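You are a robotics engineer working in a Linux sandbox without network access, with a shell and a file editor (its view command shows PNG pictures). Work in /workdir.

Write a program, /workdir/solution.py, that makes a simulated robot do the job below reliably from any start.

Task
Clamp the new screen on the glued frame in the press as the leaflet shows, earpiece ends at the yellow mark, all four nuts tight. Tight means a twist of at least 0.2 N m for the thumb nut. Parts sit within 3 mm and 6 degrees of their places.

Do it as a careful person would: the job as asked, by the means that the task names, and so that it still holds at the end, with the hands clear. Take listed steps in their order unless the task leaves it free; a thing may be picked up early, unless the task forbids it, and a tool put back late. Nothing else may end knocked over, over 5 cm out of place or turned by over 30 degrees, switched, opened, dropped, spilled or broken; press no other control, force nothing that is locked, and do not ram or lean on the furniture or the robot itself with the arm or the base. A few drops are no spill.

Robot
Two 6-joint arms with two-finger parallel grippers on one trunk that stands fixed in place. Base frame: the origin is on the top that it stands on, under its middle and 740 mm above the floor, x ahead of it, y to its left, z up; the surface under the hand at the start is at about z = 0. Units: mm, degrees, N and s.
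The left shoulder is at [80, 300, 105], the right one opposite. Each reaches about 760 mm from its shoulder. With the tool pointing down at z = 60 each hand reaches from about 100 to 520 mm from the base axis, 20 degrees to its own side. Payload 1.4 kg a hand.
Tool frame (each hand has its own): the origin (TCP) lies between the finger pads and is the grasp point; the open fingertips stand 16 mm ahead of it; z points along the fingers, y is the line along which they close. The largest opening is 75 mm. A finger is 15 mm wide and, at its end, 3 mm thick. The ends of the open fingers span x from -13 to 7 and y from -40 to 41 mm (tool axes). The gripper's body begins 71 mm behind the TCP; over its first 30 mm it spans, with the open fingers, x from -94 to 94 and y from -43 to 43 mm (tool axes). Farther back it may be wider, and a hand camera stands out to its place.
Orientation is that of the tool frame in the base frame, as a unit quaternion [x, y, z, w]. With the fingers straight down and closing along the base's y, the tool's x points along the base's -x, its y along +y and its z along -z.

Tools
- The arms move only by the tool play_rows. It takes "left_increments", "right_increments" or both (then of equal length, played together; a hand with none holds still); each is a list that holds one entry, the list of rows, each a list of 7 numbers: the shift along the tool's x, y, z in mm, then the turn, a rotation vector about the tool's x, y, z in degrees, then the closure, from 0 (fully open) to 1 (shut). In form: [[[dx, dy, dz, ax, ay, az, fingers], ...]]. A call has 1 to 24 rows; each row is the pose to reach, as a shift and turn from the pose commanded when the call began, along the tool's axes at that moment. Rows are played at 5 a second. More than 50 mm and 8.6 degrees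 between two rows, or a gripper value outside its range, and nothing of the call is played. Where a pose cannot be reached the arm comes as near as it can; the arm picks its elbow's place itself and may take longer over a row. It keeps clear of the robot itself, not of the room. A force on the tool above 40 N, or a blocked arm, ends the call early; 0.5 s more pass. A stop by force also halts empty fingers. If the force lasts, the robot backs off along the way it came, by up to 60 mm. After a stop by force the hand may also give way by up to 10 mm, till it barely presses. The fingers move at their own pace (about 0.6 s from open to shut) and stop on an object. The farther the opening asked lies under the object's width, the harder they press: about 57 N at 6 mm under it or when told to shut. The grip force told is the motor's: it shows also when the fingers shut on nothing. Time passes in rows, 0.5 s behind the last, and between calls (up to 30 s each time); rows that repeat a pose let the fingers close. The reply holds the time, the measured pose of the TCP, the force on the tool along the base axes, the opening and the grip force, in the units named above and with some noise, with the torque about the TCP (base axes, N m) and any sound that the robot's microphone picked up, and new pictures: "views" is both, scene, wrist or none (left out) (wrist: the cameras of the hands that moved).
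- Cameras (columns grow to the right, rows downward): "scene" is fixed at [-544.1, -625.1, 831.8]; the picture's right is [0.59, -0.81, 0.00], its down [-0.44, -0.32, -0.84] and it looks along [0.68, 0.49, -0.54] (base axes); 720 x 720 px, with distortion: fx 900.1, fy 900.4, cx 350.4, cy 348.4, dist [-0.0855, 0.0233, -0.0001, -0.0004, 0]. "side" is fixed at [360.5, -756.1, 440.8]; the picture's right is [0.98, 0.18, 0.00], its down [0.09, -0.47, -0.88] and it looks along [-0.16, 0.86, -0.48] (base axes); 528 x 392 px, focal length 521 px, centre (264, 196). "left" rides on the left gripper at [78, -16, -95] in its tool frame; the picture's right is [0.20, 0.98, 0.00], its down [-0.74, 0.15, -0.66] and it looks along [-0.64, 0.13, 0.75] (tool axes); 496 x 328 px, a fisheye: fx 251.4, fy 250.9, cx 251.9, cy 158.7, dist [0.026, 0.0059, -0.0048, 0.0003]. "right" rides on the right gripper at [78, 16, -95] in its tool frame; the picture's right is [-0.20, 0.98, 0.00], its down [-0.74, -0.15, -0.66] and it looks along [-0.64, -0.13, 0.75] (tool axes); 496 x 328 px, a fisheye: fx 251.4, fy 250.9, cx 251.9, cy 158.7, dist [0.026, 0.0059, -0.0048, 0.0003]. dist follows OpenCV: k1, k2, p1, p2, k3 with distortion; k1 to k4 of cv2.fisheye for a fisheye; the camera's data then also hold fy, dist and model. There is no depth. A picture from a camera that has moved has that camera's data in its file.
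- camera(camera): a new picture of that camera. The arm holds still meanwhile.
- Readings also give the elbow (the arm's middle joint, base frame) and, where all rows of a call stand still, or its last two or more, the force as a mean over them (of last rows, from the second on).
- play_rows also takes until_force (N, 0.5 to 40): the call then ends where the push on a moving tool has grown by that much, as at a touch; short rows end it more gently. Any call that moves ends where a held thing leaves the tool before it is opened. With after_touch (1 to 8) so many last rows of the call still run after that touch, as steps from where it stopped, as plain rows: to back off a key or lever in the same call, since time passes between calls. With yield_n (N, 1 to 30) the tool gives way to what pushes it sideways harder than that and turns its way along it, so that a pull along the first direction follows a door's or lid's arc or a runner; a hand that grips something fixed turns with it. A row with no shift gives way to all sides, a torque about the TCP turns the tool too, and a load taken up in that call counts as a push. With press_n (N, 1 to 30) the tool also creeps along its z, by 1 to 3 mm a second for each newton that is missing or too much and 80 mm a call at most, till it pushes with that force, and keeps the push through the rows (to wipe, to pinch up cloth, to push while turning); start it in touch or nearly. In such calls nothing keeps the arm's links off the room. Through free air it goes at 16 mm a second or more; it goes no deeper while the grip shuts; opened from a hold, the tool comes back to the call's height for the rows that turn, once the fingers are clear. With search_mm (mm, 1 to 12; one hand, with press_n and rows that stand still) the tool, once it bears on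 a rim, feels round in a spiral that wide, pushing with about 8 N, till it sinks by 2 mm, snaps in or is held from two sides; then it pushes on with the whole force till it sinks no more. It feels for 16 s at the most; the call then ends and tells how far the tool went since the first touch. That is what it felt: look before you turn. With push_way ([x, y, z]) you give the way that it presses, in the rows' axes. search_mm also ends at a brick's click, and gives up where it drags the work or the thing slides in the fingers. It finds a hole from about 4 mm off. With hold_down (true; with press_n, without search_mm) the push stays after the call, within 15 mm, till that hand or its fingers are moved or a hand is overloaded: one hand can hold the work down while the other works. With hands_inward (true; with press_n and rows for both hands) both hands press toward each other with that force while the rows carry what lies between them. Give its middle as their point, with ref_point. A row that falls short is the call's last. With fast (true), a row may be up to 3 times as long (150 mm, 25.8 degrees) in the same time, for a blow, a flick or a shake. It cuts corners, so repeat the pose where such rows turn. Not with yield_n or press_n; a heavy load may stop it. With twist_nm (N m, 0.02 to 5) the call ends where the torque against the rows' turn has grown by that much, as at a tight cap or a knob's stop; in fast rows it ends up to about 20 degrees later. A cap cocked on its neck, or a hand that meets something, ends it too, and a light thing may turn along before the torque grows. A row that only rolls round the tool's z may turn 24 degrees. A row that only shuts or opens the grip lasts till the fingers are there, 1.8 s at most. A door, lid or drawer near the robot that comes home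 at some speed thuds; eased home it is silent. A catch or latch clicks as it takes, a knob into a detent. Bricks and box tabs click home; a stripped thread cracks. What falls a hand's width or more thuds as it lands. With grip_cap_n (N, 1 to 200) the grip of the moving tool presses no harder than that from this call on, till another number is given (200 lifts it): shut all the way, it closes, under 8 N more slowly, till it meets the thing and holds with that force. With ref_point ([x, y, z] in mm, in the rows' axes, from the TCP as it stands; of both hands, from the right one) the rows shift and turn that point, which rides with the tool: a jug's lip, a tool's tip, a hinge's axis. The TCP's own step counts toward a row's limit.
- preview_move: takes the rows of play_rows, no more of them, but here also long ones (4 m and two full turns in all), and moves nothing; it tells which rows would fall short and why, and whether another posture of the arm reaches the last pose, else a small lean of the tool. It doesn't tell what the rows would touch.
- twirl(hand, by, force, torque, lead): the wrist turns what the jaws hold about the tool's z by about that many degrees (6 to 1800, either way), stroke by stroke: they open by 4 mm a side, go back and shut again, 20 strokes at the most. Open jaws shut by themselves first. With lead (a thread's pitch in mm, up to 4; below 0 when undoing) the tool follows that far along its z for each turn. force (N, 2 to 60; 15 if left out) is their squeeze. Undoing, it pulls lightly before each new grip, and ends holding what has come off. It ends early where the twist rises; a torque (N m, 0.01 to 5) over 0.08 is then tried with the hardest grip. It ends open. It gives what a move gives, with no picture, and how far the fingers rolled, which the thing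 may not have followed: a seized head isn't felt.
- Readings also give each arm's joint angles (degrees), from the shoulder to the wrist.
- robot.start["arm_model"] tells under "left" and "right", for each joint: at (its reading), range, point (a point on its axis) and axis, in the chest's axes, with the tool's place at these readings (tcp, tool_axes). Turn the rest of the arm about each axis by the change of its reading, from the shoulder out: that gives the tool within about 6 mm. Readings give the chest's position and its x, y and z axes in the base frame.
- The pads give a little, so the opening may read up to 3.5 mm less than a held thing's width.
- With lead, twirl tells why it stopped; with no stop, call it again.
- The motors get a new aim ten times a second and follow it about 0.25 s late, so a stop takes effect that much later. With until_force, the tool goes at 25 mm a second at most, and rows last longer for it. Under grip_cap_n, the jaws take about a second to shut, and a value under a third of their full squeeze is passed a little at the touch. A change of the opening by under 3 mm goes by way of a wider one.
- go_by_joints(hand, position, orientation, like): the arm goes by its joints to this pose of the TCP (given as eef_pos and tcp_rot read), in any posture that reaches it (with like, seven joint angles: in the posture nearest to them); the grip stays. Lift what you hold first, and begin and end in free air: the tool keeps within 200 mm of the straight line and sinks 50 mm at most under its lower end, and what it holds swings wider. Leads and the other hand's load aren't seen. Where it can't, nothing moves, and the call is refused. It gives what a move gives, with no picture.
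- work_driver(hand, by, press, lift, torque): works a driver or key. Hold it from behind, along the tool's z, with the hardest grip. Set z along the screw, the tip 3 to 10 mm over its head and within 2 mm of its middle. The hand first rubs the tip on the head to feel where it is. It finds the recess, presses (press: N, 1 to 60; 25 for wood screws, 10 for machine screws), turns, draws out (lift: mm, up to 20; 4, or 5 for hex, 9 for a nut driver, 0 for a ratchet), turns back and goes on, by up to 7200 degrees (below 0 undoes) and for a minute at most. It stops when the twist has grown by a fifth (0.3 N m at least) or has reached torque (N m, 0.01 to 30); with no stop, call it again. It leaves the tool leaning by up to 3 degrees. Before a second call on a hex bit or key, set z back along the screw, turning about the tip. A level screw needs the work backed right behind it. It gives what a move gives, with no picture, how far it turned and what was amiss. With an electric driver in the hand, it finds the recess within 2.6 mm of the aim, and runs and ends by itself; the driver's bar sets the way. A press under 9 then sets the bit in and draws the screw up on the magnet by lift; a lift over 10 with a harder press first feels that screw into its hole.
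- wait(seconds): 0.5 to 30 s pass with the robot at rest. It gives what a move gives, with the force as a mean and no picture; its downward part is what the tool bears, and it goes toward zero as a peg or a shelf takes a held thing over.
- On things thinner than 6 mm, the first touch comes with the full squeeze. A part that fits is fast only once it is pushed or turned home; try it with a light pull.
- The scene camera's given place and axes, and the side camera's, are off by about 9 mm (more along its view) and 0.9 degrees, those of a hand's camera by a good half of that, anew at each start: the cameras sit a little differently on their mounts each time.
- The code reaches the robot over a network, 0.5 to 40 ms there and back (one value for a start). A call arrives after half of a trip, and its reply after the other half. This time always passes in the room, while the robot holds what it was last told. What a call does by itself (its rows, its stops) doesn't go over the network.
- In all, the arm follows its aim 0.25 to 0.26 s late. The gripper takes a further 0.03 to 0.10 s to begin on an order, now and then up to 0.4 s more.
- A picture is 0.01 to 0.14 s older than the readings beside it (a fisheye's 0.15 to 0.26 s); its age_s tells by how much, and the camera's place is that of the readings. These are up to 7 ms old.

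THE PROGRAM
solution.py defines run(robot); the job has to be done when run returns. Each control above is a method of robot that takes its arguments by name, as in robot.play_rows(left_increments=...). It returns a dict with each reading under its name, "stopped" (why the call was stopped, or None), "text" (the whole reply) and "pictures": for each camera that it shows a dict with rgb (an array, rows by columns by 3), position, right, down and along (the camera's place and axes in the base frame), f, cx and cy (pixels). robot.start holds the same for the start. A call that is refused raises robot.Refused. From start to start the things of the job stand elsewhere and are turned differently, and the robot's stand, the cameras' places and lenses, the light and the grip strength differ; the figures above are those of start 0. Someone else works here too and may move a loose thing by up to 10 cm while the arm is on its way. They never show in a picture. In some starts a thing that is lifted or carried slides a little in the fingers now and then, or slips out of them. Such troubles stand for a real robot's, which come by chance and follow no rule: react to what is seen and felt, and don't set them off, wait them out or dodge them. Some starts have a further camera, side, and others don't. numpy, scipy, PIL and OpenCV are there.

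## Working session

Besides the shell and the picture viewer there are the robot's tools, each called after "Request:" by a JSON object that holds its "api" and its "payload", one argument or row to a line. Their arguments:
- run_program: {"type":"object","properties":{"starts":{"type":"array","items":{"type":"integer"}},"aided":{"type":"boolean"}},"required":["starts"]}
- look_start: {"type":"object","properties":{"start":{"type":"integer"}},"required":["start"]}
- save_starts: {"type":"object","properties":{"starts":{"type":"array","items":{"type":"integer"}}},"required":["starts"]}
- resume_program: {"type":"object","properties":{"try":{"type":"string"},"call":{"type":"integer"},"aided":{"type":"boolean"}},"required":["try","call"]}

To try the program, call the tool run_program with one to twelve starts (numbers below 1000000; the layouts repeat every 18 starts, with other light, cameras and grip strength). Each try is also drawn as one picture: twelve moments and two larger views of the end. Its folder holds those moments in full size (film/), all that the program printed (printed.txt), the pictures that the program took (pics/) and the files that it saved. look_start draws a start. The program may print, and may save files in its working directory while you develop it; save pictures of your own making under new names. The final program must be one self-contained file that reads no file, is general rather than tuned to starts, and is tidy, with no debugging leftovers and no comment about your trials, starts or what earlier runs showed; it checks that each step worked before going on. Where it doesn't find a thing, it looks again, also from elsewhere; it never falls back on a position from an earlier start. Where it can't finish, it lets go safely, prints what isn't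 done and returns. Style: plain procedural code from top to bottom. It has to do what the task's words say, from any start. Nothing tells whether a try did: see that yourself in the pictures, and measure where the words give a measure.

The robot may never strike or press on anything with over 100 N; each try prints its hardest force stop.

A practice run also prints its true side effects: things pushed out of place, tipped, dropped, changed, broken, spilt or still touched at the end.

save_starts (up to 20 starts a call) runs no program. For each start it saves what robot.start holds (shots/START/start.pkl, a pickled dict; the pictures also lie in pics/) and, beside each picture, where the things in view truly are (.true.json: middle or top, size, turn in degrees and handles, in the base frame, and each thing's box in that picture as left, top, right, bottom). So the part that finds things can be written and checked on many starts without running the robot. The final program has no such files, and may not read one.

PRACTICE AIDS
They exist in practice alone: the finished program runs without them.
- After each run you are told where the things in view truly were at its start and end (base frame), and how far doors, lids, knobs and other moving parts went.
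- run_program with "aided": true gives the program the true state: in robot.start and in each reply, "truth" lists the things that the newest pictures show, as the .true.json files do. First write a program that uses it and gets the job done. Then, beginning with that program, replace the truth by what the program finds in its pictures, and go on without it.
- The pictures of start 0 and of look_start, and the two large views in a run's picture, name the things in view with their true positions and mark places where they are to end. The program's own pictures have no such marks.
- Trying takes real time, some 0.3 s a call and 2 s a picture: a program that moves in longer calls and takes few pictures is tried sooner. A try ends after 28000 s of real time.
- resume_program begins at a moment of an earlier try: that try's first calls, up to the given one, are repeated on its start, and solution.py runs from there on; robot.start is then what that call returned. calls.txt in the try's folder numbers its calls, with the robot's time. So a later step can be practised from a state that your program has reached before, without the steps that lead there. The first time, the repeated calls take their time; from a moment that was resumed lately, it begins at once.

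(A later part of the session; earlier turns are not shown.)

```bash
cd /workdir && cat src/c_motion.py src/d_parts.py
```

```text
# ---------------------------------------------------------------- moving

ARMS = [new_arm('left', 1), new_arm('right', -1)]


def take_readings(reply):
    for arm in ARMS:
        pose = shift(reply[arm.name + '_eef_pos'])
        pose[:3, :3] = Rotation.from_quat(reply[arm.name + '_tcp_rot']).as_matrix()
        arm.joints = backward(arm, pose)
        arm.opening = reply[arm.name + '_gripper_width']
        arm.force = np.array(reply[arm.name + '_ft_force'], float)
        arm.torque = np.array(reply[arm.name + '_ft_torque'], float)
    arm.time = reply['t']  #D
    return reply


def restart_rows(robot, arm, joints):
    """Go to these joint angles by an absolute move, so that the pose from which rows count is known."""
    joints = np.clip(joints, JOINT_LOW + 0.02, JOINT_HIGH - 0.02)
    pose = forward(arm, joints)
    take_readings(robot.go_by_joints(hand=arm.name, position=pose[:3, 3].tolist(),
                                     orientation=Rotation.from_matrix(pose[:3, :3]).as_quat().tolist()))
    arm.command = joints


def rows_for(arm, postures):
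    steps = step_between(forward(arm, arm.command), forward(arm, postures))
    return np.column_stack([steps[:, :3], np.degrees(steps[:, 3:]), np.full(len(steps), arm.closure)])


def within_reach(robot, arm, postures):
    """Whether the robot finds that the arm can go through these postures."""
    rows = rows_for(arm, postures)
    for earlier, turning in zip(rows[:, 3:6], rows[1:, 3:6]):   # a preview wants a turn to count on beyond 180 degrees
        if np.linalg.norm(turning - earlier) > 180:
            turning -= 360 * unit(turning)
    text = robot.preview_move(**{arm.name + '_increments': [rows.tolist()]})['text']
    if 'fall short' in text: note('  preview', text[11:150].replace('would fall short', '').replace('(1 is at the shoulder)', ''))  #D
    return 'fall short' not in text


def play(robot, arm, postures, closure=None, may_stop=False, **options):
    """Command these postures, as a rule one a row, and give the reply. Raises Setback where the robot stops early."""
    postures = np.clip(postures, JOINT_LOW + 0.005, JOINT_HIGH - 0.005)
    postures = np.vstack([between(arm, start, end, 49) for start, end in zip([arm.command, *postures], postures)])
    if closure is not None:
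        arm.closure = closure
    for first in range(0, len(postures), 24):
        rows = rows_for(arm, postures[first:first + 24])
        reply = take_readings(robot.play_rows(**{arm.name + '_increments': [rows.tolist()]}, **options))
        arm.command = postures[first:first + 24][-1]
        log('play', h=arm.name, cmd=arm.command, q=arm.joints, F=arm.force, M=arm.torque, w=arm.opening, t=reply['t'], text=reply['text'], truth=reply.get('truth'), T=true_pose(arm, arm.joints))  #D
        if reply['stopped'] or 'out of reach' in reply['text']:
            note('  stop:', reply['stopped'], [l[:170] for l in reply['text'].splitlines() if 'reach' in l or 'sound' in l or 'hear' in l])  #D
            arm.command = arm.joints
            with suppress(robot.Refused):
                restart_rows(robot, arm, arm.joints + arm.droop)
            if may_stop and reply['stopped']:
                break
            shun(arm, true_pose(arm, postures[-1]), 2)
            raise Setback(f"the {arm.name} arm did not get through: {reply['stopped'] or 'out of reach'}")
    return reply


def shun(arm, pose, price):
    """Make the planning avoid the posture that an arm has at this pose."""
    arm.shunned.append((joints_for(arm, pose), price))


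def between(arm, start, end, stride):
    """Postures that lead from one posture to another in rows of at most stride mm, with an easy start and end."""
    for count in range(1, 200):
        share = np.arange(count + 1) / count
        postures = start + (end - start) * (share - 0.6 * np.sin(2 * np.pi * share) / (2 * np.pi))[:, None]
        poses = forward(arm, postures)
        steps = step_between(poses[:-1], poses[1:])
        if np.linalg.norm(steps[:, :3], axis=1).max() < stride and np.linalg.norm(steps[:, 3:], axis=1).max() < 0.142:
            return postures[1:]


def glide(robot, arm, *stations, stride=40.0, closure=None):
    """Move through these postures by the joints."""
    legs = [between(arm, start, end, stride) for start, end in zip((arm.command,) + stations, stations)]
    play(robot, arm, np.vstack(legs), closure)


def look(robot, arm):
    """A picture from the arm's camera, taken at rest."""
    picture = play(robot, arm, [arm.command], views='wrist')['pictures'][arm.name]
    log('pic', h=arm.name, q=arm.joints, w=arm.opening, pic={k: v for k, v in picture.items() if k != 'rgb'}, cam=true_pose(arm, arm.joints) @ arm.mount, mount=arm.mount, balance=arm.balance, held=arm.held and (arm.held.kind.name, arm.held.pose), state=snapshot(), sig=picture['rgb'][100, 100:140].copy())  #D
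    return make_view(arm, picture)


def mirrored(arm, degrees):
    """A posture of the left arm, or its mirror image for the right one."""
    return np.radians(degrees) * [arm.side, 1, 1, 1, arm.side, arm.side]


# ---------------------------------------------------------------- the parts
# A part's frame lies in the middle of its coloured body, z up, y along its length toward the earpiece end.
# body: its convex hull; solid: that with its stem; foot: the height of its frame over what it stands on; bores: its
# holes, as radius and centre; cue, edge: its colour and the cue for its outline; marks: what it looks like from
# above, as colour, points and weight.

def patch(half_x, half_y, height, centre=(0, 0)):
    grid = np.meshgrid(np.arange(-half_x, half_x + 0.1, 2), np.arange(-half_y, half_y + 0.1, 2), height)
    return np.stack(grid, -1).reshape(-1, 3) + [*centre, 0]


def round_kind(name, cue, body, bore, stem=(0, 0), edge=None):
    radius, _, half = body.max(0)
    marks = [(cue, np.vstack([ring(share * radius, half) for share in (0.6, 0.8)]), 1),
             (cue, np.vstack([ring(radius + gap, 0) for gap in (6, 9)]), -1)]
    return Record(name=name, cue=cue, edge=edge or cue, body=body, solid=np.vstack([body, ring(stem[0], -half - stem[1])]),
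                  marks=marks, half=half, foot=half + stem[1], width=2 * radius, length=2 * radius, round=True,
                  symmetric=True, bores=[(bore, (0, 0))] if bore else [])


def long_kind(name, cue, width, length, height, rounding, marks=(), bores=()):
    def rim(gap):
        return sample_line(oblong(width / 2 + gap, length / 2 + gap, height / 2, rounding=rounding), 2)[0]

    body = slab(width / 2, length / 2, -height / 2, height / 2, rounding=rounding)
    own = [(cue, rim(-1.2), 0.6), *marks] if marks else [(cue, patch(width / 2 - 2, length / 2 - 2, height / 2), 1)]
    return Record(name=name, cue=cue, edge=cue, body=body, solid=body, marks=own + [(cue, np.vstack([rim(8), rim(12)]), -1)],
                  half=height / 2, foot=height / 2, width=width, length=length, round=False, symmetric=not marks, bores=bores)


PEG = round_kind('stop peg', crimson, lathe((6, -12), (6, 5), (3, 12)), None, stem=(2.8, 10), edge=ruddy)
PAD = long_kind('bed pad', grassy, 58, 124, 6, 8)
FRAME = long_kind('glued frame', white, 58, 124, 7, 8, [(orange, patch(5, 5, 1, (0, -48)), 0.6)])
SCREEN = long_kind('new screen', white, 58, 124, 4, 8, [
    (white, np.vstack([patch(22, 0, 2, (0, y)) for y in (49.5, 59)]), 0.5), (white, patch(20, 0, 2, (0, -49.5)), -0.4),
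    (orange, patch(4, 52, 2), -4)])
PLATE = long_kind('pressure plate', orange, 58, 124, 12, 8)
BAR = long_kind('clamp bar', azure, 18, 128, 10, 1, bores=[(3.8, (0, 52)), (3.8, (0, -52))])
SPACER = round_kind('spacer', white, lathe((8, -4.5), (8, 4.5)), 3.4, edge=paler)
NUT = round_kind('thumb nut', brassy, lathe((13, -4), (13, 4)), 3.2, stem=(7, 6))
KINDS = [PEG, PAD, FRAME, SCREEN, PLATE, BAR, SPACER, NUT]   # in the order of the leaflet

PEG.goals = [shift(x, y, PRESS_TOP + PEG.half) for x, y in HOLES]
PAD.goals, FRAME.goals, SCREEN.goals, PLATE.goals = ([shift(0, 0, height)] for height in (27, 33.5, 37, 45))
BAR.goals = [shift(0, y, 56) @ turn('z', np.pi / 2) for y in (38, -38)]
SPACER.goals = [shift(x, y, 65.5) for x, y in STUDS]
NUT.goals = [shift(x, y, 80) for x, y in STUDS]

# What is known of the table: the leaflet's pose, and as records of kind and pose the loose parts, those in the press
# and those that a closer look did not bear out.
TABLE = Record(leaflet=shift(152, 0, 0) @ turn('y', np.radians(30)), loose=[], placed=[], mistaken=[])
LEAFLET = np.array([[0, 210, 320], [0, 210, 0], [0, -210, 0], [0, -210, 320.0]])


def solid(part):
    return apply(part.pose, part.kind.solid)


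def enter_part(heights, part):
    """Enter a part in a map; a long one in slices, since it may lean."""
    kind = part.kind
    if kind.round or part.pose[2, 2] > 0.999:
        raise_map(heights, solid(part))
    else:
        for x in np.linspace(-1, 1, 4) * kind.width * 3 / 8:
            for y in np.linspace(-1, 1, 8) * kind.length * 7 / 16:
                raise_map(heights, apply(part.pose, slab(kind.width / 8, kind.length / 16, -kind.half, kind.half, (x, y))))


def floor_map(without=None):
    """Heights of all that a part can lie on."""
    heights = np.zeros(MAP_SIZE, np.float32)
    for body in [MAT, PRESS, RACK, oblong(125, 4, RAIL_TOP, (0, 170)), oblong(125, 4, RAIL_TOP, (0, 240))]:
        raise_map(heights, body)
    for part in TABLE.placed:
        if part is not without:
            enter_part(heights, part)
    return heights


def table_map(without=None):
    """Heights of the station and of all parts but one."""
    heights = floor_map(without)
    for stud in STUDS:
        raise_map(heights, ring(3, STUD_TOP, stud))
    for part in TABLE.loose:
        if part is not without:
            enter_part(heights, part)
    return heights


def part_edges(kind, view, transform):
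    """The outline and the bores of a part, for fit_pose."""
    eye = inverse(transform)[:3, 3]
    step = np.linalg.norm(eye) / view.focal[0]
    edges = [(*sample_line(outline(kind.body, eye), step * (1.5 if kind.round else 3)), kind.edge)]
    face = np.sign(eye[2])
    if abs(eye[2]) > 0.3 * np.linalg.norm(eye) and step < 0.87:
        edges += [(*sample_line(ring(radius, face * kind.half, centre)[::int(face)], 1.0), dark) for radius, centre in kind.bores]
    return [(points, directions, cue, ~hidden(view, apply(view.camera @ transform, points))) for points, directions, cue in edges]


def mean_colour(cue, points, view):
    """How strongly the points that a view shows have a colour: the sum and their number."""
    spots = pixels(view, apply(inverse(view.camera), points))
    column, row = np.round(spots[in_mask(view.free, spots) & ~hidden(view, points)]).astype(int).T
    return cue(view.rgb[row, column]).sum(), len(row)


def colour_match(kind, pose, views):
    """How well the colours in the views fit a part at this pose, from about 0 to 1."""
    def mean(cue, points_for):
        total, count = np.sum([mean_colour(cue, apply(pose, points_for(view)), view) for view in views], 0)
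        return total / max(count, 6)

    def drawn_in(view):
        points, _ = sample_line(outline(kind.body, (inverse(pose) @ view.camera)[:3, 3]), 2)
        return points * (1 - 2.5 / np.abs(kind.body).max(0))

    if kind.symmetric:
        return mean(kind.cue, drawn_in) if kind is not SPACER else (mean(white, drawn_in) + mean(pale, drawn_in)) / 2
    return sum(weight * mean(cue, lambda view: points) for cue, points, weight in kind.marks)


def views_of(point, views, most):
    """The nearest views that show this point."""
    seen = []
    for view in views:
        local = apply(inverse(view.camera), point + np.vstack([np.eye(3), -np.eye(3)]) * 6)
        seen.append((np.linalg.norm(local[0]) / (in_mask(view.free, pixels(view, local)).mean() + 1e-6), len(seen)))
    return [views[k] for distance, k in sorted(seen)[:most] if distance < min(600, 1.7 * min(seen)[0])]


def resting_poses(kind, place, heading, floor):
    """Ways in which a part may lie at a place, as (pose, spread for the fit, head start in the score)."""
    under = patch(kind.width / 2, kind.length / 2, 0)
    under = apply(turn('z', heading), under[np.linalg.norm(under, axis=1) < (kind.width / 2 + 4 if kind.round else 999)])
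    heights = height_at(floor, under[:, :2] + place)
    levels = set(heights[np.linalg.norm(under, axis=1) < 7].tolist()) if kind.round else {heights.max()}
    ways = [(shift(*place, level + kind.foot) @ turn('z', heading), [8, 8, 1.2, 0.01, 0.01, 0.15], 0.08) for level in levels]
    for level in levels if kind.round else []:
        for angle in np.arange(4 if kind is SPACER else 8) * np.pi / 4:
            lean = turn('z', angle) @ turn('y', np.radians(45 if kind is NUT else 90))
            pose = shift(*place, level - apply(lean, kind.solid)[:, 2].min()) @ lean
            ways.append((pose, [8, 8, 1.2, 0.01, 0.03 if kind is PEG else 0.015, 0.5], 0))
    if kind not in (PEG, NUT) and np.ptp(heights) > 3:
        # Over a step it may lean: the lowest plane that clears the floor under it, for a few middles of weight.
        angle, rise = (a.ravel() for a in np.meshgrid(np.arange(48) * np.pi / 24, np.tan(np.radians(np.arange(2, 46, 2)))))
        slopes = np.stack([np.cos(angle), np.sin(angle)], 1) * rise[:, None]
        lifts = (heights - slopes @ under[:, :2].T).max(1)
        for k in {np.argmin(lifts + slopes @ middle[:2]) for middle in ring(4, 0, count=4)}:
            lean = turn('z', angle[k]) @ turn('y', -np.arctan(rise[k])) @ turn('z', heading - angle[k])
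            if rise[k] > 0.05:
                ways.append((shift(*place, lifts[k] + kind.foot) @ lean,
                             [5, 5, 2, 0.2, 0.2, 0.1] if kind.round else [8, 8, 2, 0.03, 0.08, 0.15], 0.02))
    if not kind.symmetric:
        ways += [(pose @ turn('z', np.pi), spread, bonus) for pose, spread, bonus in ways]
    return ways


def fit_part(kind, pose, spread, views, reaches):
    """Fit a part to views; spread is along and about level axes that have the part's heading."""
    frame = shift(pose[:3, 3]) @ turn('z', heading_of(pose))
    lean = inverse(frame) @ pose

    def edges(view, transform):
        return [(apply(lean, points), directions @ lean[:3, :3].T, cue, clear)
                for points, directions, cue, clear in part_edges(kind, view, transform @ lean)]

    fit = fit_pose(frame, spread, views, lambda view, poses: inverse(view.camera) @ poses, edges, reaches,
                   0.8 if len(views) > 1 else 0.05)
    fit.kind, fit.pose = kind, fit.pose @ lean
    fit.colour = colour_match(kind, fit.pose, views)
    return fit


def settled(pose, height, view):
    """A nearly level pose made level, and moved along the line of sight to its height."""
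    sight = pose[:3, 3] - view.camera[:3, 3]
    return shift(pose[:3, 3] + sight * (height - pose[2, 3]) / min(sight[2], -0.6 * np.linalg.norm(sight))) @ turn('z', heading_of(pose))


def best_fit(kind, place, heading, views, floor, reaches=(7, 5, 3, 2)):
    """The part as it lies at about this place, or None."""
    views = views_of(np.append(place, height_at(floor, place) + kind.foot), views, 3)
    fits = []
    for pose, spread, bonus in resting_poses(kind, place, heading, floor) if views else []:
        fit = fit_part(kind, pose, spread, views, reaches)
        fit.merit = fit.score + 0.3 * fit.colour + bonus
        if abs(fit.pose[2, 2]) > 0.997 and abs(fit.pose[2, 3] - pose[2, 3]) < 3:
            fit.pose = settled(fit.pose, pose[2, 3], views[0])
        fits.append(fit)
    return max(fits, key=lambda fit: fit.merit, default=None)


def top_view(views, cues, lift, floor, grid):
    """How strongly each colour shows, over all views, at a given height above each cell of a grid."""
    points = np.dstack([grid, height_at(floor, grid) + lift]).astype(np.float32)
    totals, weights = {cue: np.zeros(grid.shape[:2], np.float32) for cue in cues}, 1e-3
    for view in views:
        local = points @ view.camera[:3, :3] - view.camera[:3, 3] @ view.camera[:3, :3]
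        spots = pixels(view, local).astype(np.float32)
        mask = view.free.copy()
        blank_out(view, mask, apply(inverse(view.camera) @ TABLE.leaflet, LEAFLET), 2)
        weight = cv2.remap(mask.astype(np.float32), spots, None, cv2.INTER_NEAREST) * ramp(-np.linalg.norm(local, axis=2), -600, -200) ** 2
        for cue in cues:
            totals[cue] += weight * cv2.remap(cue(view.rgb).astype(np.float32), spots, None, cv2.INTER_LINEAR)
        weights = weights + weight
    return {cue: (total / weights).astype(np.float32) for cue, total in totals.items()}


def likely_places(kind, colours, grid, cell):
    """Places and headings where the top view looks like this kind of part, the best first."""
    headings = np.radians(np.arange(0, 1 if kind.round else 180 if kind.symmetric else 360, 6))
    half = int((kind.length / 2 + 24) / cell)
    scores = []
    for heading in headings:
        stencils = {cue: np.zeros((2 * half + 1, 2 * half + 1), np.float32) for cue, _, _ in kind.marks}
        for cue, points, weight in kind.marks:
            cells = np.round(apply(turn('z', heading), points)[:, :2] / cell).astype(int) + half
            np.add.at(stencils[cue], tuple(cells.T), weight / len(points))
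        scores.append(sum(cv2.filter2D(colours[cue], -1, stencil, borderType=cv2.BORDER_CONSTANT)
                          for cue, stencil in stencils.items()))
    best, chosen, places = np.max(scores, 0), np.argmax(scores, 0), []
    while best.max() > 0.25 and len(places) < (12 if kind.round else 4 if kind.symmetric else 8):
        spot = np.unravel_index(np.argmax(best), best.shape)
        places.append((grid[spot], headings[chosen[spot]], float(best[spot])))
        across = apply(turn('z', -places[-1][1]), np.dstack([grid - grid[spot], 0 * best]))
        best[(np.abs(across[..., 0]) < 0.8 * kind.width + 8) & (np.abs(across[..., 1]) < 0.8 * kind.length + 8)] = 0
    return places


def overlaps(part, other):
    """Whether the middle of a part lies in another, seen from above."""
    hull = cv2.convexHull(solid(other)[:, :2].astype(np.float32))
    return cv2.pointPolygonTest(hull, part.pose[:2, 3].tolist(), True) > -4


def free_goals(kind):
    """The places in the press that still lack a part of this kind."""
    return [goal for goal in kind.goals if not any(part.pose is goal for part in TABLE.placed)]


def find_parts(views):
    """List anew the loose parts that the views show."""
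    cell, floor, found, kinds, TABLE.loose = 3.0, floor_map(), [], [kind for kind in KINDS if free_goals(kind)], []
    grid = np.stack(np.meshgrid(np.arange(-430, 330, cell), np.arange(-650, 590, cell), indexing='ij'), -1)
    colours = top_view(views, {mark[0] for kind in kinds if kind is not PEG for mark in kind.marks}, 10, floor, grid)
    if PEG in kinds:
        colours.update(top_view(views, [crimson], 17, floor, grid))
    for kind in kinds:
        for place, heading, likeness in likely_places(kind, colours, grid, cell):
            fit = best_fit(kind, place, heading, views, floor)
            if fit and fit.score > 0.45 and fit.colour > 0.45:
                fit.merit += 0.5 * min(likeness, 0.9) + (0 if kind.round else 0.3)
                fit.merit -= 0.3 * sum(other.kind is kind and overlaps(fit, other) for other in TABLE.mistaken)
                found.append(fit)
    for part in sorted(found, key=lambda fit: -fit.merit):
        known = sum(other.kind is part.kind for other in TABLE.loose)
        rivals = TABLE.loose + [other for other in TABLE.placed if other.kind is part.kind]
        if known < len(free_goals(part.kind)) and not any(overlaps(part, other) for other in rivals):
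            TABLE.loose.append(part)


def find_leaflet(views):
    def edges(view, transform):
        return [(*sample_line(LEAFLET, 12, closed=False), white, True)]

    fit = fit_pose(TABLE.leaflet, [10, 15, 3, 0.02, 0.05, 0.05], views, lambda view, poses: inverse(view.camera) @ poses,
                   edges, (14, 10, 6, 4, 3), 1.0)
    TABLE.leaflet = fit.pose
    return fit
```

```bash
cd /workdir && cat src/e_planning.py
```

```text
# ---------------------------------------------------------------- room for the gripper

# A finger at depths along the tool's z: its back edge (x) and its thickness. Its front face is at x = 5.5.
FINGER_DEPTH = np.array([-62, -51, -47, -38, -21, -12, 0, 16.0])
FINGER_BACK = np.array([-98, -98, -80, -60, -40, -31, -20, -6.0])
FINGER_THICKNESS = np.array([26, 24.5, 22, 18, 11, 7.7, 5.7, 3.0])
MARGINS = (1.5, 4, 8)
HOVER = 45.0


def gripper_points(opening, arm):
    """Points on the gripper, its camera and its wrist, in tool axes."""
    points = []
    for depth in (16, 12, 7, 1, -5, -12, -19, -26, -33, -40, -46, -51, -62):
        back, thick = np.interp(depth, FINGER_DEPTH, FINGER_BACK), np.interp(depth, FINGER_DEPTH, FINGER_THICKNESS)
        for x in np.linspace(back, 5.5, int((5.5 - back) / 7) + 2):
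            across = np.linspace(0, thick, int(thick / 7) + 2) if x in (back, 5.5) else (0, thick)
            points += [(x, side * (opening / 2 + y), depth) for y in across for side in (-1, 1)]
    points += [(x, y, z) for x in np.linspace(-98, 5, 9) for y in np.linspace(-56, 56, 9) for z in (-64, -100)]
    camera = apply(arm.mount, np.stack(np.meshgrid(*[[-13, 0, 13]] * 3), -1).reshape(-1, 3))
    stalk = np.linspace(arm.mount[:3, 3] + [0, 0, 2], [-15, 0, -108], 12)
    wrist = np.vstack([ring(radius, depth, (-44, 0), 12) for radius, depth in ((35, -125), (60, -150), (70, -200))])
    return np.vstack([points, camera, stalk, wrist])


def foot_of(arm):
    return twist(arm.error[10:16]) @ arm.base @ shift(60, 300 * arm.side, 0)


def obstacle_maps(without=None):
    """Heights of all that stands in the way but one part, widened by each of the margins."""
    heights = table_map(without)
    for rise in range(0, 320, 8):
        edge = apply(TABLE.leaflet, [[-4, -212, rise], [-4, 212, rise]])
        raise_map(heights, np.vstack([edge, edge + [150, 0, 0]]), edge[0, 2] + 7)
    for arm in ARMS:
        raise_map(heights, apply(foot_of(arm), ring(38, 140)))
        raise_map(heights, apply(foot_of(arm), ring(62, 400, (-105, -300 * arm.side))))
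    return [widened(heights, margin) for margin in MARGINS]


def crowding(poses, points, maps):
    """0 where the points have room all round, more where they have less, infinite where they would touch."""
    placed = apply(poses, points)
    remoteness = ramp(np.linalg.norm(points - [0, 0, 10], axis=1), 15, 90)
    cost = np.zeros(len(poses))
    for heights, margin, price in zip(maps, MARGINS, (np.inf, 2.0, 0.7)):
        cost[np.any(placed[..., 2] < height_at(heights, placed) + 2 * margin * remoteness, axis=1)] += price
    return cost


def elbow_room(arm, joints, points):
    """How near these points of the gripper come to the arm's own column and upper arm."""
    placed = apply(turn('z', -joints[:, 0]) @ shift(-60, -300 * arm.side, 0) @ forward(arm, joints), points) - [20, 0, 105]
    upper_arm = turn('y', joints[:, 1])[:, None, :3, 2]
    along = np.clip((placed * upper_arm).sum(2, keepdims=True), 0, UPPER_ARM)
    return np.linalg.norm(placed - along * upper_arm, axis=2).min(1)


def pose_costs(arm, poses, opening, maps, rise):
    """How awkward it is for an arm to come straight down by rise to each of these poses; infinite where it cannot."""
    joints, points = joints_for(arm, poses), gripper_points(opening, arm)
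    room = np.minimum(joint_room(joints), joint_room(joints_for(arm, shift(rise * UP) @ poses)) + 1)
    cost = np.where(room > 1.5, 4 * ramp(-room, -10, -1) ** 2, np.inf)
    cost += ramp(np.linalg.norm(poses[:, :2, 3] - foot_of(arm)[:2, 3], axis=1), 350, 650) * 1.5
    for posture, price in arm.shunned:
        cost[np.abs(joints - posture).max(1) < np.radians(7)] += price
    usable = np.isfinite(cost)
    cost[usable] += crowding(poses[usable], points, maps)
    usable = np.isfinite(cost)
    sight = apply(poses[usable], np.linspace([[8, y, 8] for y in (-6, 0, 6)], [arm.mount[:3, 3]] * 3, 35).reshape(-1, 3))
    cost[usable] += 1.5 * np.any(sight[..., 2] < height_at(maps[0], sight), 1)
    cost[usable] += np.interp(elbow_room(arm, joints[usable], points[::3]), (25, 45, 60, 80), (30, 8, 3, 0))
    return cost


# ---------------------------------------------------------------- choosing a grasp

FINGER_FACE = np.array([(x, 0, z) for z in np.arange(16, -12, -1.0)
                        for x in np.arange(5.5, np.interp(z, FINGER_DEPTH, FINGER_BACK), -1.0)])
TILTS = (-34, -27, -20, -10, 0, 7, 14, 21, 28, 35, 40, 44, 48, 51)
TIP_HEIGHT = {PEG: 4.0, PAD: 1.0, FRAME: 0.5, SCREEN: -1.0, NUT: -1.0}   # of the fingertips over a part's underside, if not 2 mm
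ENTRY = {PEG: 10, PAD: 24, FRAME: 18, SCREEN: 13, PLATE: 9, BAR: 26, SPACER: 16, NUT: 7}   # way from first touch to seat
HELD_BIAS = shift(0.8, 0, 0)   # a held part lies that much nearer to the camera than its outline suggests


def pinch(yaw, tilt, half, tip):
    """Tool pose, from a body's middle, with the fingertips at a height over its underside and the pads centred on it."""
    face = apply(pointing(yaw, tilt), FINGER_FACE)
    lowest = face[:, 2].min()
    middle = face[face[:, 2] < lowest + min(2 * half - tip, 12)].mean(0)
    return shift(-middle[0], -middle[1], tip - half - lowest) @ pointing(yaw, tilt)


def turns_of(kind):
    """The turns about its z that leave a part looking the same."""
    return turn('z', np.radians(np.arange(0, 360, 10 if kind.round else 180 if kind.symmetric else 360)))


def upright(kind, pose):
    """The same pose, described with the part's z up where its two faces are alike."""
    return pose @ turn('y', np.pi) if pose[2, 2] < 0 and kind in (SPACER, BAR) else pose


def grasps(part):
    """Ways to take a part, as (its possible poses, the tool's pose in the part's frame, a price, whether it is square).

    A grasp that is not square to the part is only good for bringing it to a spare place.
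    """
    kind, pose, ways = part.kind, upright(part.kind, part.pose), []
    if pose[2, 2] > 0.5:
        poses = pose @ turns_of(kind)
        offsets = (0,) if kind.round else (0, -8, 8, -16, 16, -24, 24) if kind is BAR else (0, -7, 7, -14, 14)
        rolls = (0,) if kind.round or pose[2, 2] > 0.998 else (0, -5, 5, -10, 10)
        for yaw, tilt, lift in product((0,) if kind.round else (90,) if kind.symmetric else (90, -90), TILTS, (0, 1.5, 3.5)):
            tip = TIP_HEIGHT.get(kind, 2.0) + lift
            grasp = pinch(yaw, tilt, kind.half, tip)
            ways += [(poses, turn('y', np.radians(roll)) @ shift(0, offset, 0) @ grasp,
                      ((tilt - 8) / 25) ** 2 + (offset / 18) ** 2 + 0.7 * lift + abs(roll) / 5, roll == 0)
                     for offset, roll in product(offsets, rolls)
                     if tip + kind.width / 2 * np.radians(abs(roll)) < 2 * kind.half - 2.5]
        return ways
    # A round part on its side: the fingers close across it and lean along its axis.
    heading = np.degrees(np.arctan2(pose[1, 2], pose[0, 2]))
    level = shift(pose[:3, 3]) @ turn('z', np.radians(heading)) @ turn('y', np.arccos(pose[2, 2]))
    for face, yaw, tilt, skew in product((0,) if kind is PEG else (0, np.pi), (0, 180), TILTS, (0, -18, 18, -36, 36)):
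        lying = level @ turn('y', face) @ turn('z', np.radians(yaw))
        tool = shift(pose[:3, 3]) @ pinch(heading + yaw + skew, tilt, kind.width / 2, 1.5)
        ways.append((lying[None], inverse(lying) @ tool, 1 + abs(skew) / 9, skew == 0))
    return ways


def squared(kind, pose):
    """How a part that lay at this pose in the tool's frame lies once the jaws have lined it up."""
    across = pose[:3, :3].T @ [0, 1, 0]
    aim = unit(across * ([1, 1, 0] if kind.round else [1, 0, 0]))
    lined_up = pose @ twist([0, 0, 0, *np.cross(aim, across)])
    return shift(0, -lined_up[1, 3], 0) @ lined_up


def seat_costs(arm, kind, seats, grasp, maps):
    return pose_costs(arm, shift(1.5 * UP) @ seats @ grasp, kind.width + 7, maps, ENTRY[kind] + 16)


def best_seat(arm, kind, grasp, maps):
    """The cheapest place in the press for a part in this grasp, as (cost, goal, the part's pose there)."""
    goals = free_goals(kind)
    seats = np.array(goals)[:, None] @ turns_of(kind)
    costs = seat_costs(arm, kind, seats.reshape(-1, 4, 4), grasp, maps).reshape(len(goals), -1)
    if kind is NUT:   # it has to be turned clockwise from there
        costs = costs + sum(0.2 * np.isinf(np.roll(costs, steps, 1)) for steps in range(1, 16))
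    best = np.unravel_index(np.argmin(costs), costs.shape)
    return costs[best], goals[best[0]], seats[best]


def open_width(kind):
    return min(75.0, kind.width + 20)


def cheapest(plans):
    return min((plan for plan in plans if plan and np.isfinite(plan.cost)), key=lambda plan: plan.cost, default=None)


def plan_pick(part, arms, maps, onward, direct):
    """The cheapest way to take a part, or None; onward(arm, grasp) is the cost of bringing it where it is to go."""
    ways, plans, best = [way for way in grasps(part) if way[3] or not direct], [], None
    tools = np.vstack([poses @ grasp for poses, grasp, _, _ in ways])
    for arm in arms:
        detours = np.minimum(np.abs(joints_for(arm, shift(HOVER * UP) @ tools) - arm.joints).max(1), 0.4)
        costs = (pose_costs(arm, tools, open_width(part.kind), maps, 20) + 2 * detours).reshape(len(ways), -1)
        plans += [Record(arm=arm, part=part, pose=poses[np.argmin(cost)], grasp=grasp, direct=direct, cost=price + 0.7 * cost.min())
                  for (poses, grasp, price, _), cost in zip(ways, costs) if np.isfinite(cost.min())]
    for plan in sorted(plans, key=lambda plan: plan.cost):
        if best and plan.cost >= best.cost:
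            break
        plan.cost += onward(plan.arm, inverse(squared(part.kind, inverse(plan.grasp))))
        best = cheapest([best, plan])
    return best


def plan_direct(part, arms, maps):
    return plan_pick(part, arms, maps, lambda arm, grasp: best_seat(arm, part.kind, grasp, maps)[0], True)


def spare_places(kind, maps):
    """Poses in which a part would lie with room around it, each with the cost of taking it on to the press."""
    grid = np.stack(np.meshgrid(np.arange(-240, 121, 10), np.arange(-330, 331, 10)), -1).reshape(-1, 2)
    clearance = sum(cv2.distanceTransform((maps[0] == level).astype(np.uint8), cv2.DIST_L2, 5) for level in (0, MAT_TOP))
    attitudes = [turn('z', heading) for heading in np.radians([0] if kind.round else [0, 45, 90, 135])]
    if kind is PEG:
        attitudes += [turn('z', heading) @ turn('y', np.pi / 2) for heading in np.radians([135, 180, 225])]
    places = []
    for attitude in attitudes:
        spine = apply(attitude, np.outer(np.linspace(-0.5, 0.5, 12), [0, kind.length - kind.width, 0]))[:, :2]
        room = height_at(clearance, grid[:, None] + spine).min(1) - kind.width / 2
        merit = np.where(room > 16, np.minimum(room, 45) - 0.1 * np.linalg.norm(grid - [-120, 0], axis=1), -np.inf)
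        for _ in range(8 if len(attitudes) == 1 else 4):
            if np.isfinite(merit.max()):
                spot = grid[np.argmax(merit)]
                merit[np.linalg.norm(grid - spot, axis=1) < 80] = -np.inf
                pose = shift(*spot, height_at(maps[0], spot) - apply(attitude, kind.solid)[:, 2].min()) @ attitude
                onward = plan_direct(Record(kind=kind, pose=pose), ARMS, maps)
                places += [(pose, onward.cost)] if onward else []
    return places


def best_rest(arm, kind, grasp, maps, places):
    """The cheapest spare place for a part in this grasp, as (cost, the part's pose there).

    A spacer or nut may be let go leaning, since it then drops onto its foot.
    """
    poses, prices = [], []
    for lean in (0, -15, 15, -30, 30, -42, 42) if kind is SPACER else (0, -10, 10) if kind is NUT else (0,):
        leaning = twist([0, 0, 0, *np.radians(lean) * grasp[:3, 1]])
        leaning = shift(0, 0, -apply(leaning, kind.solid)[:, 2].min() - kind.foot) @ leaning
        for pose, onward in places:
            poses += list(pose @ (turns_of(kind) if kind.round else turn('z', np.array([0, np.pi]))) @ leaning)
            prices += [onward + abs(lean) / 15] * (len(poses) - len(prices))
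    if not poses:
        return np.inf, None
    cost = prices + 0.7 * pose_costs(arm, np.array(poses) @ grasp, kind.width + 12, maps, 20)
    return cost.min(), poses[np.argmin(cost)]


def plan_move(part, arms):
    """Take a part straight to the press or, where that is awkward, first to a spare place. None if neither can be done."""
    maps = obstacle_maps(part)
    direct = plan_direct(part, arms, maps)
    worth = 10 if part.kind is PEG else 4   # a peg that is set down may topple or roll
    if direct and direct.cost < worth + 3.5:
        return direct
    places = spare_places(part.kind, maps)
    relay = plan_pick(part, arms, maps, lambda arm, grasp: worth + best_rest(arm, part.kind, grasp, maps, places)[0], False)
    return cheapest([direct, relay])
```

```bash
cd /workdir && cat src/f_handling.py
```

```text
# ---------------------------------------------------------------- getting about

PARKED = (45, 0, 95, 80, 0, 0)
# A dying wiggle works each joint to the middle of its friction.
WIGGLE = np.outer([1.6, -1.4, 1.2, -1, 0.8, -0.6, 0.3, 0], [1, 1, -1, 1, 1, 1] * FRICTION_LAG)


def closure_for(width):
    return float(np.clip(1 - width / 75, 0, 1))


def tool_pose(arm):
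    return true_pose(arm, arm.joints)


def raised(arm, joints, rise):
    """A posture with the tool that much higher, leaning outward where the arm cannot keep it as it is."""
    pose, leans = shift(rise * UP) @ true_pose(arm, joints), np.radians(np.arange(0, 40, 1.0))
    axis = pose[:3, :3].T @ unit(np.cross(pose[:3, 3] - foot_of(arm)[:3, 3], UP))
    options = joints_for(arm, pose @ twist(np.outer(leans, [0, 0, 0, *axis])))
    return np.clip(options[np.argmax(np.minimum(joint_room(options), 2) - 8 * leans)], JOINT_LOW + 0.02, JOINT_HIGH - 0.02)


def travel(robot, arm, target, closure=None, onward=()):
    """Go to a posture by the lowest way that is clear of everything.

    Gives False, without moving, where the robot finds that the arm cannot get there and through the onward postures.
    """
    heights = widened(obstacle_maps()[-1], 12)
    points = gripper_points(arm.opening, arm)
    if arm.held:
        points = np.vstack([points, solid(arm.held)])
    ways = []
    for tucked, rise in product((False, True), (0, 25, 50, 80, 120)):
        ends = [raised(arm, joints, rise) for joints in (arm.command, target)]
        middle = [np.array([end[0], -0.1, 1.6, 1.35, end[4], end[5]]) for end in ends] if tucked else []
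        stations = [ends[0], *middle, ends[1]]
        path = np.vstack([between(arm, start, end, 20) for start, end in zip(stations, stations[1:])])
        placed = apply(true_pose(arm, path), points)
        gap = (placed[..., 2] - height_at(heights, placed)).min()
        ways.append((max(0, 18 - gap) + 0.01 * rise + 2 * tucked, path, (stations if rise else middle) + [target]))
    ways.sort(key=lambda way: way[0])
    for cost, path, stations in ways:
        if cost < ways[0][0] + 8 and within_reach(robot, arm, np.vstack([path[::len(path) // 18 + 1], target, *onward])):
            note('  travel', arm.name, cost, len(stations))  #D
            glide(robot, arm, *stations, stride=35.0, closure=closure)
            return True
    return False


def park(robot, arms):
    for arm in arms:
        parked = mirrored(arm, PARKED)
        if np.abs(arm.command - parked).max() > 0.01 and not travel(robot, arm, parked):
            restart_rows(robot, arm, raised(arm, arm.joints, 100))
            restart_rows(robot, arm, parked)


def hover(robot, arm, pose, closure=None):
    """Bring the hand over a pose, with the other one out of the way. False where it could not go down to the pose."""
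    park(robot, [other for other in ARMS if other is not arm])
    joints = joints_for(arm, pose)
    arrived = travel(robot, arm, raised(arm, joints, HOVER), closure, [raised(arm, joints, 20), joints])
    if not arrived:
        shun(arm, pose, 20)
    return arrived


def line_to(arm, pose, stride):
    """Commands that take the tool straight to a pose, and how far they must run ahead for the joints' friction."""
    start = tool_pose(arm)
    step = step_between(start, pose)
    count = int(max(np.linalg.norm(step[:3]) / stride, np.linalg.norm(step[3:]) / 0.08)) + 1
    line = joints_for(arm, start @ twist(np.outer(np.arange(1, count + 1) / count, step)))
    if joint_room(line[-1]) < -1.5 or line[-1, 2] < FOREARM_BEND + 0.05:
        raise Setback(f'the {arm.name} arm does not reach there')
    return line + arm.droop, np.clip(line[-1] - arm.joints, -FRICTION_LAG, FRICTION_LAG)


def slide(robot, arm, pose, stride=15.0):
    """Move straight to a pose and wiggle there; gives what is left of the way, along the axes of the press."""
    line, lead = line_to(arm, pose, stride)
    play(robot, arm, np.vstack([line[:-1] + lead, line[-1] + WIGGLE]))
    return pose[:3, 3] - tool_pose(arm)[:3, 3]


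def settle(robot, arm, pose, within):
    """Come to rest at a pose in free air, and learn how far the joints droop there."""
    for _ in range(3):
        miss = slide(robot, arm, pose)
        if np.linalg.norm(miss) > 9:
            shun(arm, pose, 2)
            raise Setback(f'something is in the way of the {arm.name} hand')
        arm.droop = np.clip(arm.droop + 0.4 * np.clip(joints_for(arm, pose) - arm.joints, -FRICTION_LAG, FRICTION_LAG), -0.02, 0.02)
        note('  settle', miss, np.degrees(arm.droop))  #D
        if np.linalg.norm(miss) < within:
            break


def withdraw(robot, arm, rise=HOVER):
    line = np.array([raised(arm, arm.joints, height) for height in np.linspace(0, rise, int(rise / 10) + 2)[1:]])
    play(robot, arm, line + arm.droop + np.clip(line[-1] - arm.joints, -FRICTION_LAG, FRICTION_LAG))


def set_jaws(robot, arm, width):
    play(robot, arm, [arm.command] * 3, closure_for(width))


def grips(arm, kind):
    return arm.closure == 1 and abs(arm.opening + 1 - kind.width) < 3


# ---------------------------------------------------------------- close looks

def observe(robot, arm, of=None):
    """Look, and correct by it the arm's bearings and the pose of what the hand holds. of: a part to be fitted next."""
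    if arm.held and not grips(arm, arm.held.kind):
        raise Setback(f'the {arm.held.kind.name} has slipped from the fingers')
    view = look(robot, arm)
    view.heights = widened(table_map(), 1.5)
    if arm.held:
        fit_held(arm, view)
        blank_out(view, view.free, outline(apply(inverse(arm.mount), solid(arm.held)), np.zeros(3)), 4)
    take_bearings(view)
    note('  bearings', view.fit.matched, view.fit.sighted, arm.missed[:3], np.degrees(arm.missed[3:]))  #D
    view.heights = widened(table_map(of), 1.5) if of else view.heights
    return view


def behind_fingers(points, eye, opening):
    """Which of these points, in tool axes, a finger hides from the eye."""
    x, y, z = np.moveaxis(points[:, None] + unit(eye - points)[:, None] * np.arange(2, 70, 1.5)[:, None], -1, 0)
    inside = (z < 17) & (x < 6.5) & (x > np.interp(z, FINGER_DEPTH, FINGER_BACK) - 1)
    across = np.abs(y) - opening / 2
    return np.any(inside & (across > -0.3) & (across < np.interp(z, FINGER_DEPTH, FINGER_THICKNESS) + 1), 1)


def fit_held(arm, view):
    """Find how the part in the hand lies: it can have slid along the pads and turned about their axis."""
    part, pads = arm.held, shift(-2, 0, 10)
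    seat = inverse(pads) @ squared(part.kind, part.pose)

    def edges(view, transform):
        return [(apply(seat, points), directions @ seat[:3, :3].T, cue,
                 clear & ~behind_fingers(apply(arm.mount @ transform @ seat, points), arm.mount[:3, 3], arm.opening))
                for points, directions, cue, clear in part_edges(part.kind, view, transform @ seat)]

    def fitted(guess, spread, reaches):
        return fit_pose(guess, spread, [view], lambda view, poses: inverse(arm.mount) @ poses, edges, reaches, whole=True)

    fit = fitted(pads, [1, 0.25, 0.7, 0.005, 0.012, 0.005], (5, 3, 2, 2))
    slips = [(0, 0, 0), (0, 4, 0), (0, 0, 0.2), (0, 0, -0.2), (4, 0, 0), (-4, 0, 0)] + [(11, 0, 0), (-11, 0, 0)] * (not part.kind.round)
    slid = max((fitted(pads @ twist([x, 0, z, 0, angle, 0]), [3, 0.25, 3, 0.005, 0.12, 0.005], (10, 6, 4, 3, 2))
                for x, z, angle in slips), key=lambda fit: fit.score)
    note('  held', fit.matched, fit.sighted, fit.score, step_between(pads, fit.pose) * [1, 1, 1, 57, 57, 57], 'slid', slid.score, step_between(pads, slid.pose) * [1, 1, 1, 57, 57, 57], 'SLID' * int(slid.score > max(fit.score + 0.15, 0.55) and slid.matched > 20))  #D
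    if slid.score > max(fit.score + 0.15, 0.55) and slid.matched > 20:
        fit = slid
    if fit.share > 0.45:
        part.pose = fit.pose @ seat


def refit(robot, arm, part, views):
    """Add a look at a loose part to the views that there are of it, and correct its pose."""
    views.append(observe(robot, arm, part))
    fit = best_fit(part.kind, part.pose[:2, 3], heading_of(part.pose), views, floor_map(), (14, 9, 6, 4, 3, 2))
    note('  close fit', fit and (fit.pose[:3, 3] - part.pose[:3, 3]), fit and (round(fit.score, 2), round(fit.colour, 2), round(fit.pose[2, 2], 2)))  #D
    if not fit or fit.score < 0.4 or fit.colour < 0.35:
        TABLE.mistaken.append(part)
        raise Setback(f'the {part.kind.name} is not where it was')
    part.pose = fit.pose


def inspect(robot, part):
    """Take a close look at a part for which there seems to be no grasp."""
    maps = obstacle_maps()
    poses = shift(part.pose[:3, 3] + 30 * UP) @ np.array([pointing(*way) for way in product(range(0, 360, 20), (0, 20, 40))])
    costs = np.array([pose_costs(arm, poses, 75, maps, HOVER) for arm in ARMS])
    side, way = np.unravel_index(np.argmin(costs), costs.shape)
    if np.isfinite(costs.min()) and hover(robot, ARMS[side], poses[way], 0):
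        refit(robot, ARMS[side], part, [])


# ---------------------------------------------------------------- taking and setting down

def take(robot, plan):
    """Look at a part from close by, plan anew by that look, grasp it and lift it. Gives the plan followed, or None."""
    arm, part, kind, views = plan.arm, plan.part, plan.part.kind, []
    while not views or np.abs(raised(arm, joints_for(arm, plan.pose @ plan.grasp), HOVER) - arm.joints).max() > 0.25:
        if len(views) > 3 or not hover(robot, arm, plan.pose @ plan.grasp, closure_for(open_width(kind))):
            return None
        refit(robot, arm, part, views)
        allowance, plan = plan.cost + 3, plan_move(part, [arm])
        if not plan or plan.cost > allowance:
            return None
    tool = plan.pose @ plan.grasp
    if not within_reach(robot, arm, joints_for(arm, shift(np.outer([20, 0], UP)) @ tool)):
        return shun(arm, tool, 20)
    slide(robot, arm, shift(20 * UP) @ tool)
    settle(robot, arm, tool, 1.3)
    before = inverse(tool_pose(arm)) @ plan.pose
    set_jaws(robot, arm, 0)
    note('  grip', arm.opening, arm.force, 'tilt', np.degrees(np.arccos(-tool[2, 2])), plan.direct, plan.cost)  #D
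    if not grips(arm, kind):
        set_jaws(robot, arm, open_width(kind))
        shun(arm, tool, 1)
        raise Setback(f'the fingers missed the {kind.name}')
    TABLE.loose.remove(part)
    arm.held = Record(kind=kind, pose=squared(kind, before), origin=plan.pose)
    withdraw(robot, arm)
    observe(robot, arm)
    return plan


def held_pose(arm):
    return tool_pose(arm) @ arm.held.pose


def holding_at(arm, pose, height):
    """The tool's pose that puts the held part so high over a pose."""
    return shift(np.multiply.outer(height, UP)) @ pose @ inverse(HELD_BIAS @ arm.held.pose)


def let_go(robot, arm, gap):
    """Take the load off the part, open the fingers and draw them up."""
    play(robot, arm, [arm.joints + arm.droop])
    set_jaws(robot, arm, arm.held.kind.width + gap)
    arm.held = None
    withdraw(robot, arm)


def set_down(robot, arm):
    """Put the held part on a spare place or, for want of one, back where it was."""
    kind, maps = arm.held.kind, obstacle_maps()
    places = spare_places(kind, maps)
    for _ in range(4):
        cost, pose = best_rest(arm, kind, inverse(arm.held.pose), maps, places)
        pose = pose if np.isfinite(cost) else arm.held.origin
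        note('  set down', cost, pose[:3, 3], pose[2, 2])  #D
        if hover(robot, arm, holding_at(arm, pose, 0)):
            break
    else:
        raise Setback(f'there is no place to set the {kind.name} down')
    observe(robot, arm)
    settle(robot, arm, holding_at(arm, pose, 6), 1.2)
    slide(robot, arm, holding_at(arm, pose, -1.5), 2.0)
    let_go(robot, arm, 12)
    TABLE.loose.append(Record(kind=kind, pose=pose))
    refit(robot, arm, TABLE.loose[-1], [])


# ---------------------------------------------------------------- putting a part in the press

def poke(robot, arm, seat, aim, height):
    """Lift the held part a little and bring it down again, with the joints' friction taken up beforehand.

    It is aimed at a point of that height, counted from the seat, and 6 mm beyond. Gives where it came to rest.
    """
    line = joints_for(arm, holding_at(arm, shift(*aim, height) @ seat, np.array([7, 3, 1.5, 0, -2, -4, -6])))
    lead = FRICTION_LAG * np.sign(line[-1] - line[0])
    rows = [raised(arm, arm.joints, 4) - lead, line[0] - 2 * lead, line[0] - lead, line + lead]
    play(robot, arm, np.vstack(rows) + arm.droop)
    return (tool_pose(arm) @ HELD_BIAS @ arm.held.pose)[:3, 3] - seat[:3, 3]


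def push_home(robot, arm, seat):
    """Push a part that has entered down to its seat. False where it stays well above it."""
    for depth in (2.5, 8):
        slide(robot, arm, holding_at(arm, seat, -depth), 4.0)
        height = held_pose(arm)[2, 3] - seat[2, 3]
        note('  pushed', height, arm.force)  #D
        if height < 1.8:
            break
    return height < (8 if arm.held.kind in (SPACER, BAR) else 3.5)   # these drop the rest of the way by themselves


def insert(robot, arm, seat, finish):
    """Feel for the hole or stud with short pokes, each where it most likely is after the misses so far.

    finish(robot, arm, seat) takes a part on from where it has entered, and tells whether that went well.
    """
    kind, entry = arm.held.kind, ENTRY[arm.held.kind]
    spots = np.stack(np.meshgrid(*[np.arange(-5, 5.1, 0.2)] * 2, indexing='ij'), -1)
    chance = 1 / (1 + (spots ** 2).sum(2) / 3) ** 3
    drift, catch = np.zeros(2), 0.7 if kind is PEG else 1.3
    for attempt in range(20):
        aim = spots[np.unravel_index(np.argmax(cv2.GaussianBlur(chance, (0, 0), 3)), chance.shape)]
        if attempt % 5 == 0:
            slide(robot, arm, holding_at(arm, seat, entry + 9))
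            observe(robot, arm)
            drift += 0.8 * np.clip(aim - poke(robot, arm, seat, aim + drift, entry + 9)[:2], -3, 3)   # a rehearsal in the air
        landing = poke(robot, arm, seat, aim + drift, entry) - entry * UP
        note('  poke', aim, landing, drift, arm.force)  #D
        if landing[2] > -2.1:
            drift += 0.6 * np.clip(aim - landing[:2], -2, 2)
        elif finish(robot, arm, shift(*landing[:2], 0) @ seat):
            return True
        else:
            slide(robot, arm, holding_at(arm, shift(*landing[:2], 0) @ seat, entry + 5), 5.0)
        chance *= 1 - 0.85 * np.exp(-(np.linalg.norm(spots - landing[:2], axis=2) / catch) ** 3)
    withdraw(robot, arm)
    return False


def sits_at(kind, goal, views):
    """Whether the views show a part of this kind at a place in the press."""
    expected = shift(0, 0, 3 * (kind is NUT)) @ goal   # a nut is at first only just on its thread
    fit = fit_part(kind, expected, [2, 2, 1.2, 0.03, 0.03, 0.03], views, (8, 6, 4, 3, 2))
    miss = step_between(expected, fit.pose)
    note('  sits', fit.pose[:3, 3] - goal[:3, 3], np.degrees(miss[3:]), fit.score, fit.sighted, fit.colour)  #D
    return fit.score > 0.4 and fit.colour > 0.35 and np.abs(miss[:3]).max() < 3.2 and np.abs(miss[3:]).max() < 0.1


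def place(robot, arm):
    """Put the held part in the press, trying other places and postures where one fails."""
    kind = arm.held.kind
    for _ in range(4):
        cost, goal, seat = best_seat(arm, kind, inverse(arm.held.pose), obstacle_maps())
        note('  goal', goal[:3, 3], cost)  #D
        if cost > 16:
            break
        if not hover(robot, arm, holding_at(arm, seat, 0)):
            continue
        observe(robot, arm)
        if seat_costs(arm, kind, seat[None], inverse(arm.held.pose), obstacle_maps())[0] > cost + 8:
            continue
        if insert(robot, arm, seat, thread_on if kind is NUT else push_home):
            part = Record(kind=kind, pose=goal, turns=arm.held.turns if kind is NUT else 0)
            let_go(robot, arm, 7)
            if not sits_at(kind, goal, [observe(robot, arm)]):
                raise Setback(f'the {kind.name} does not sit in its place')
            return TABLE.placed.append(part)
        shun(arm, holding_at(arm, seat, 0), 6)
    set_down(robot, arm)
```

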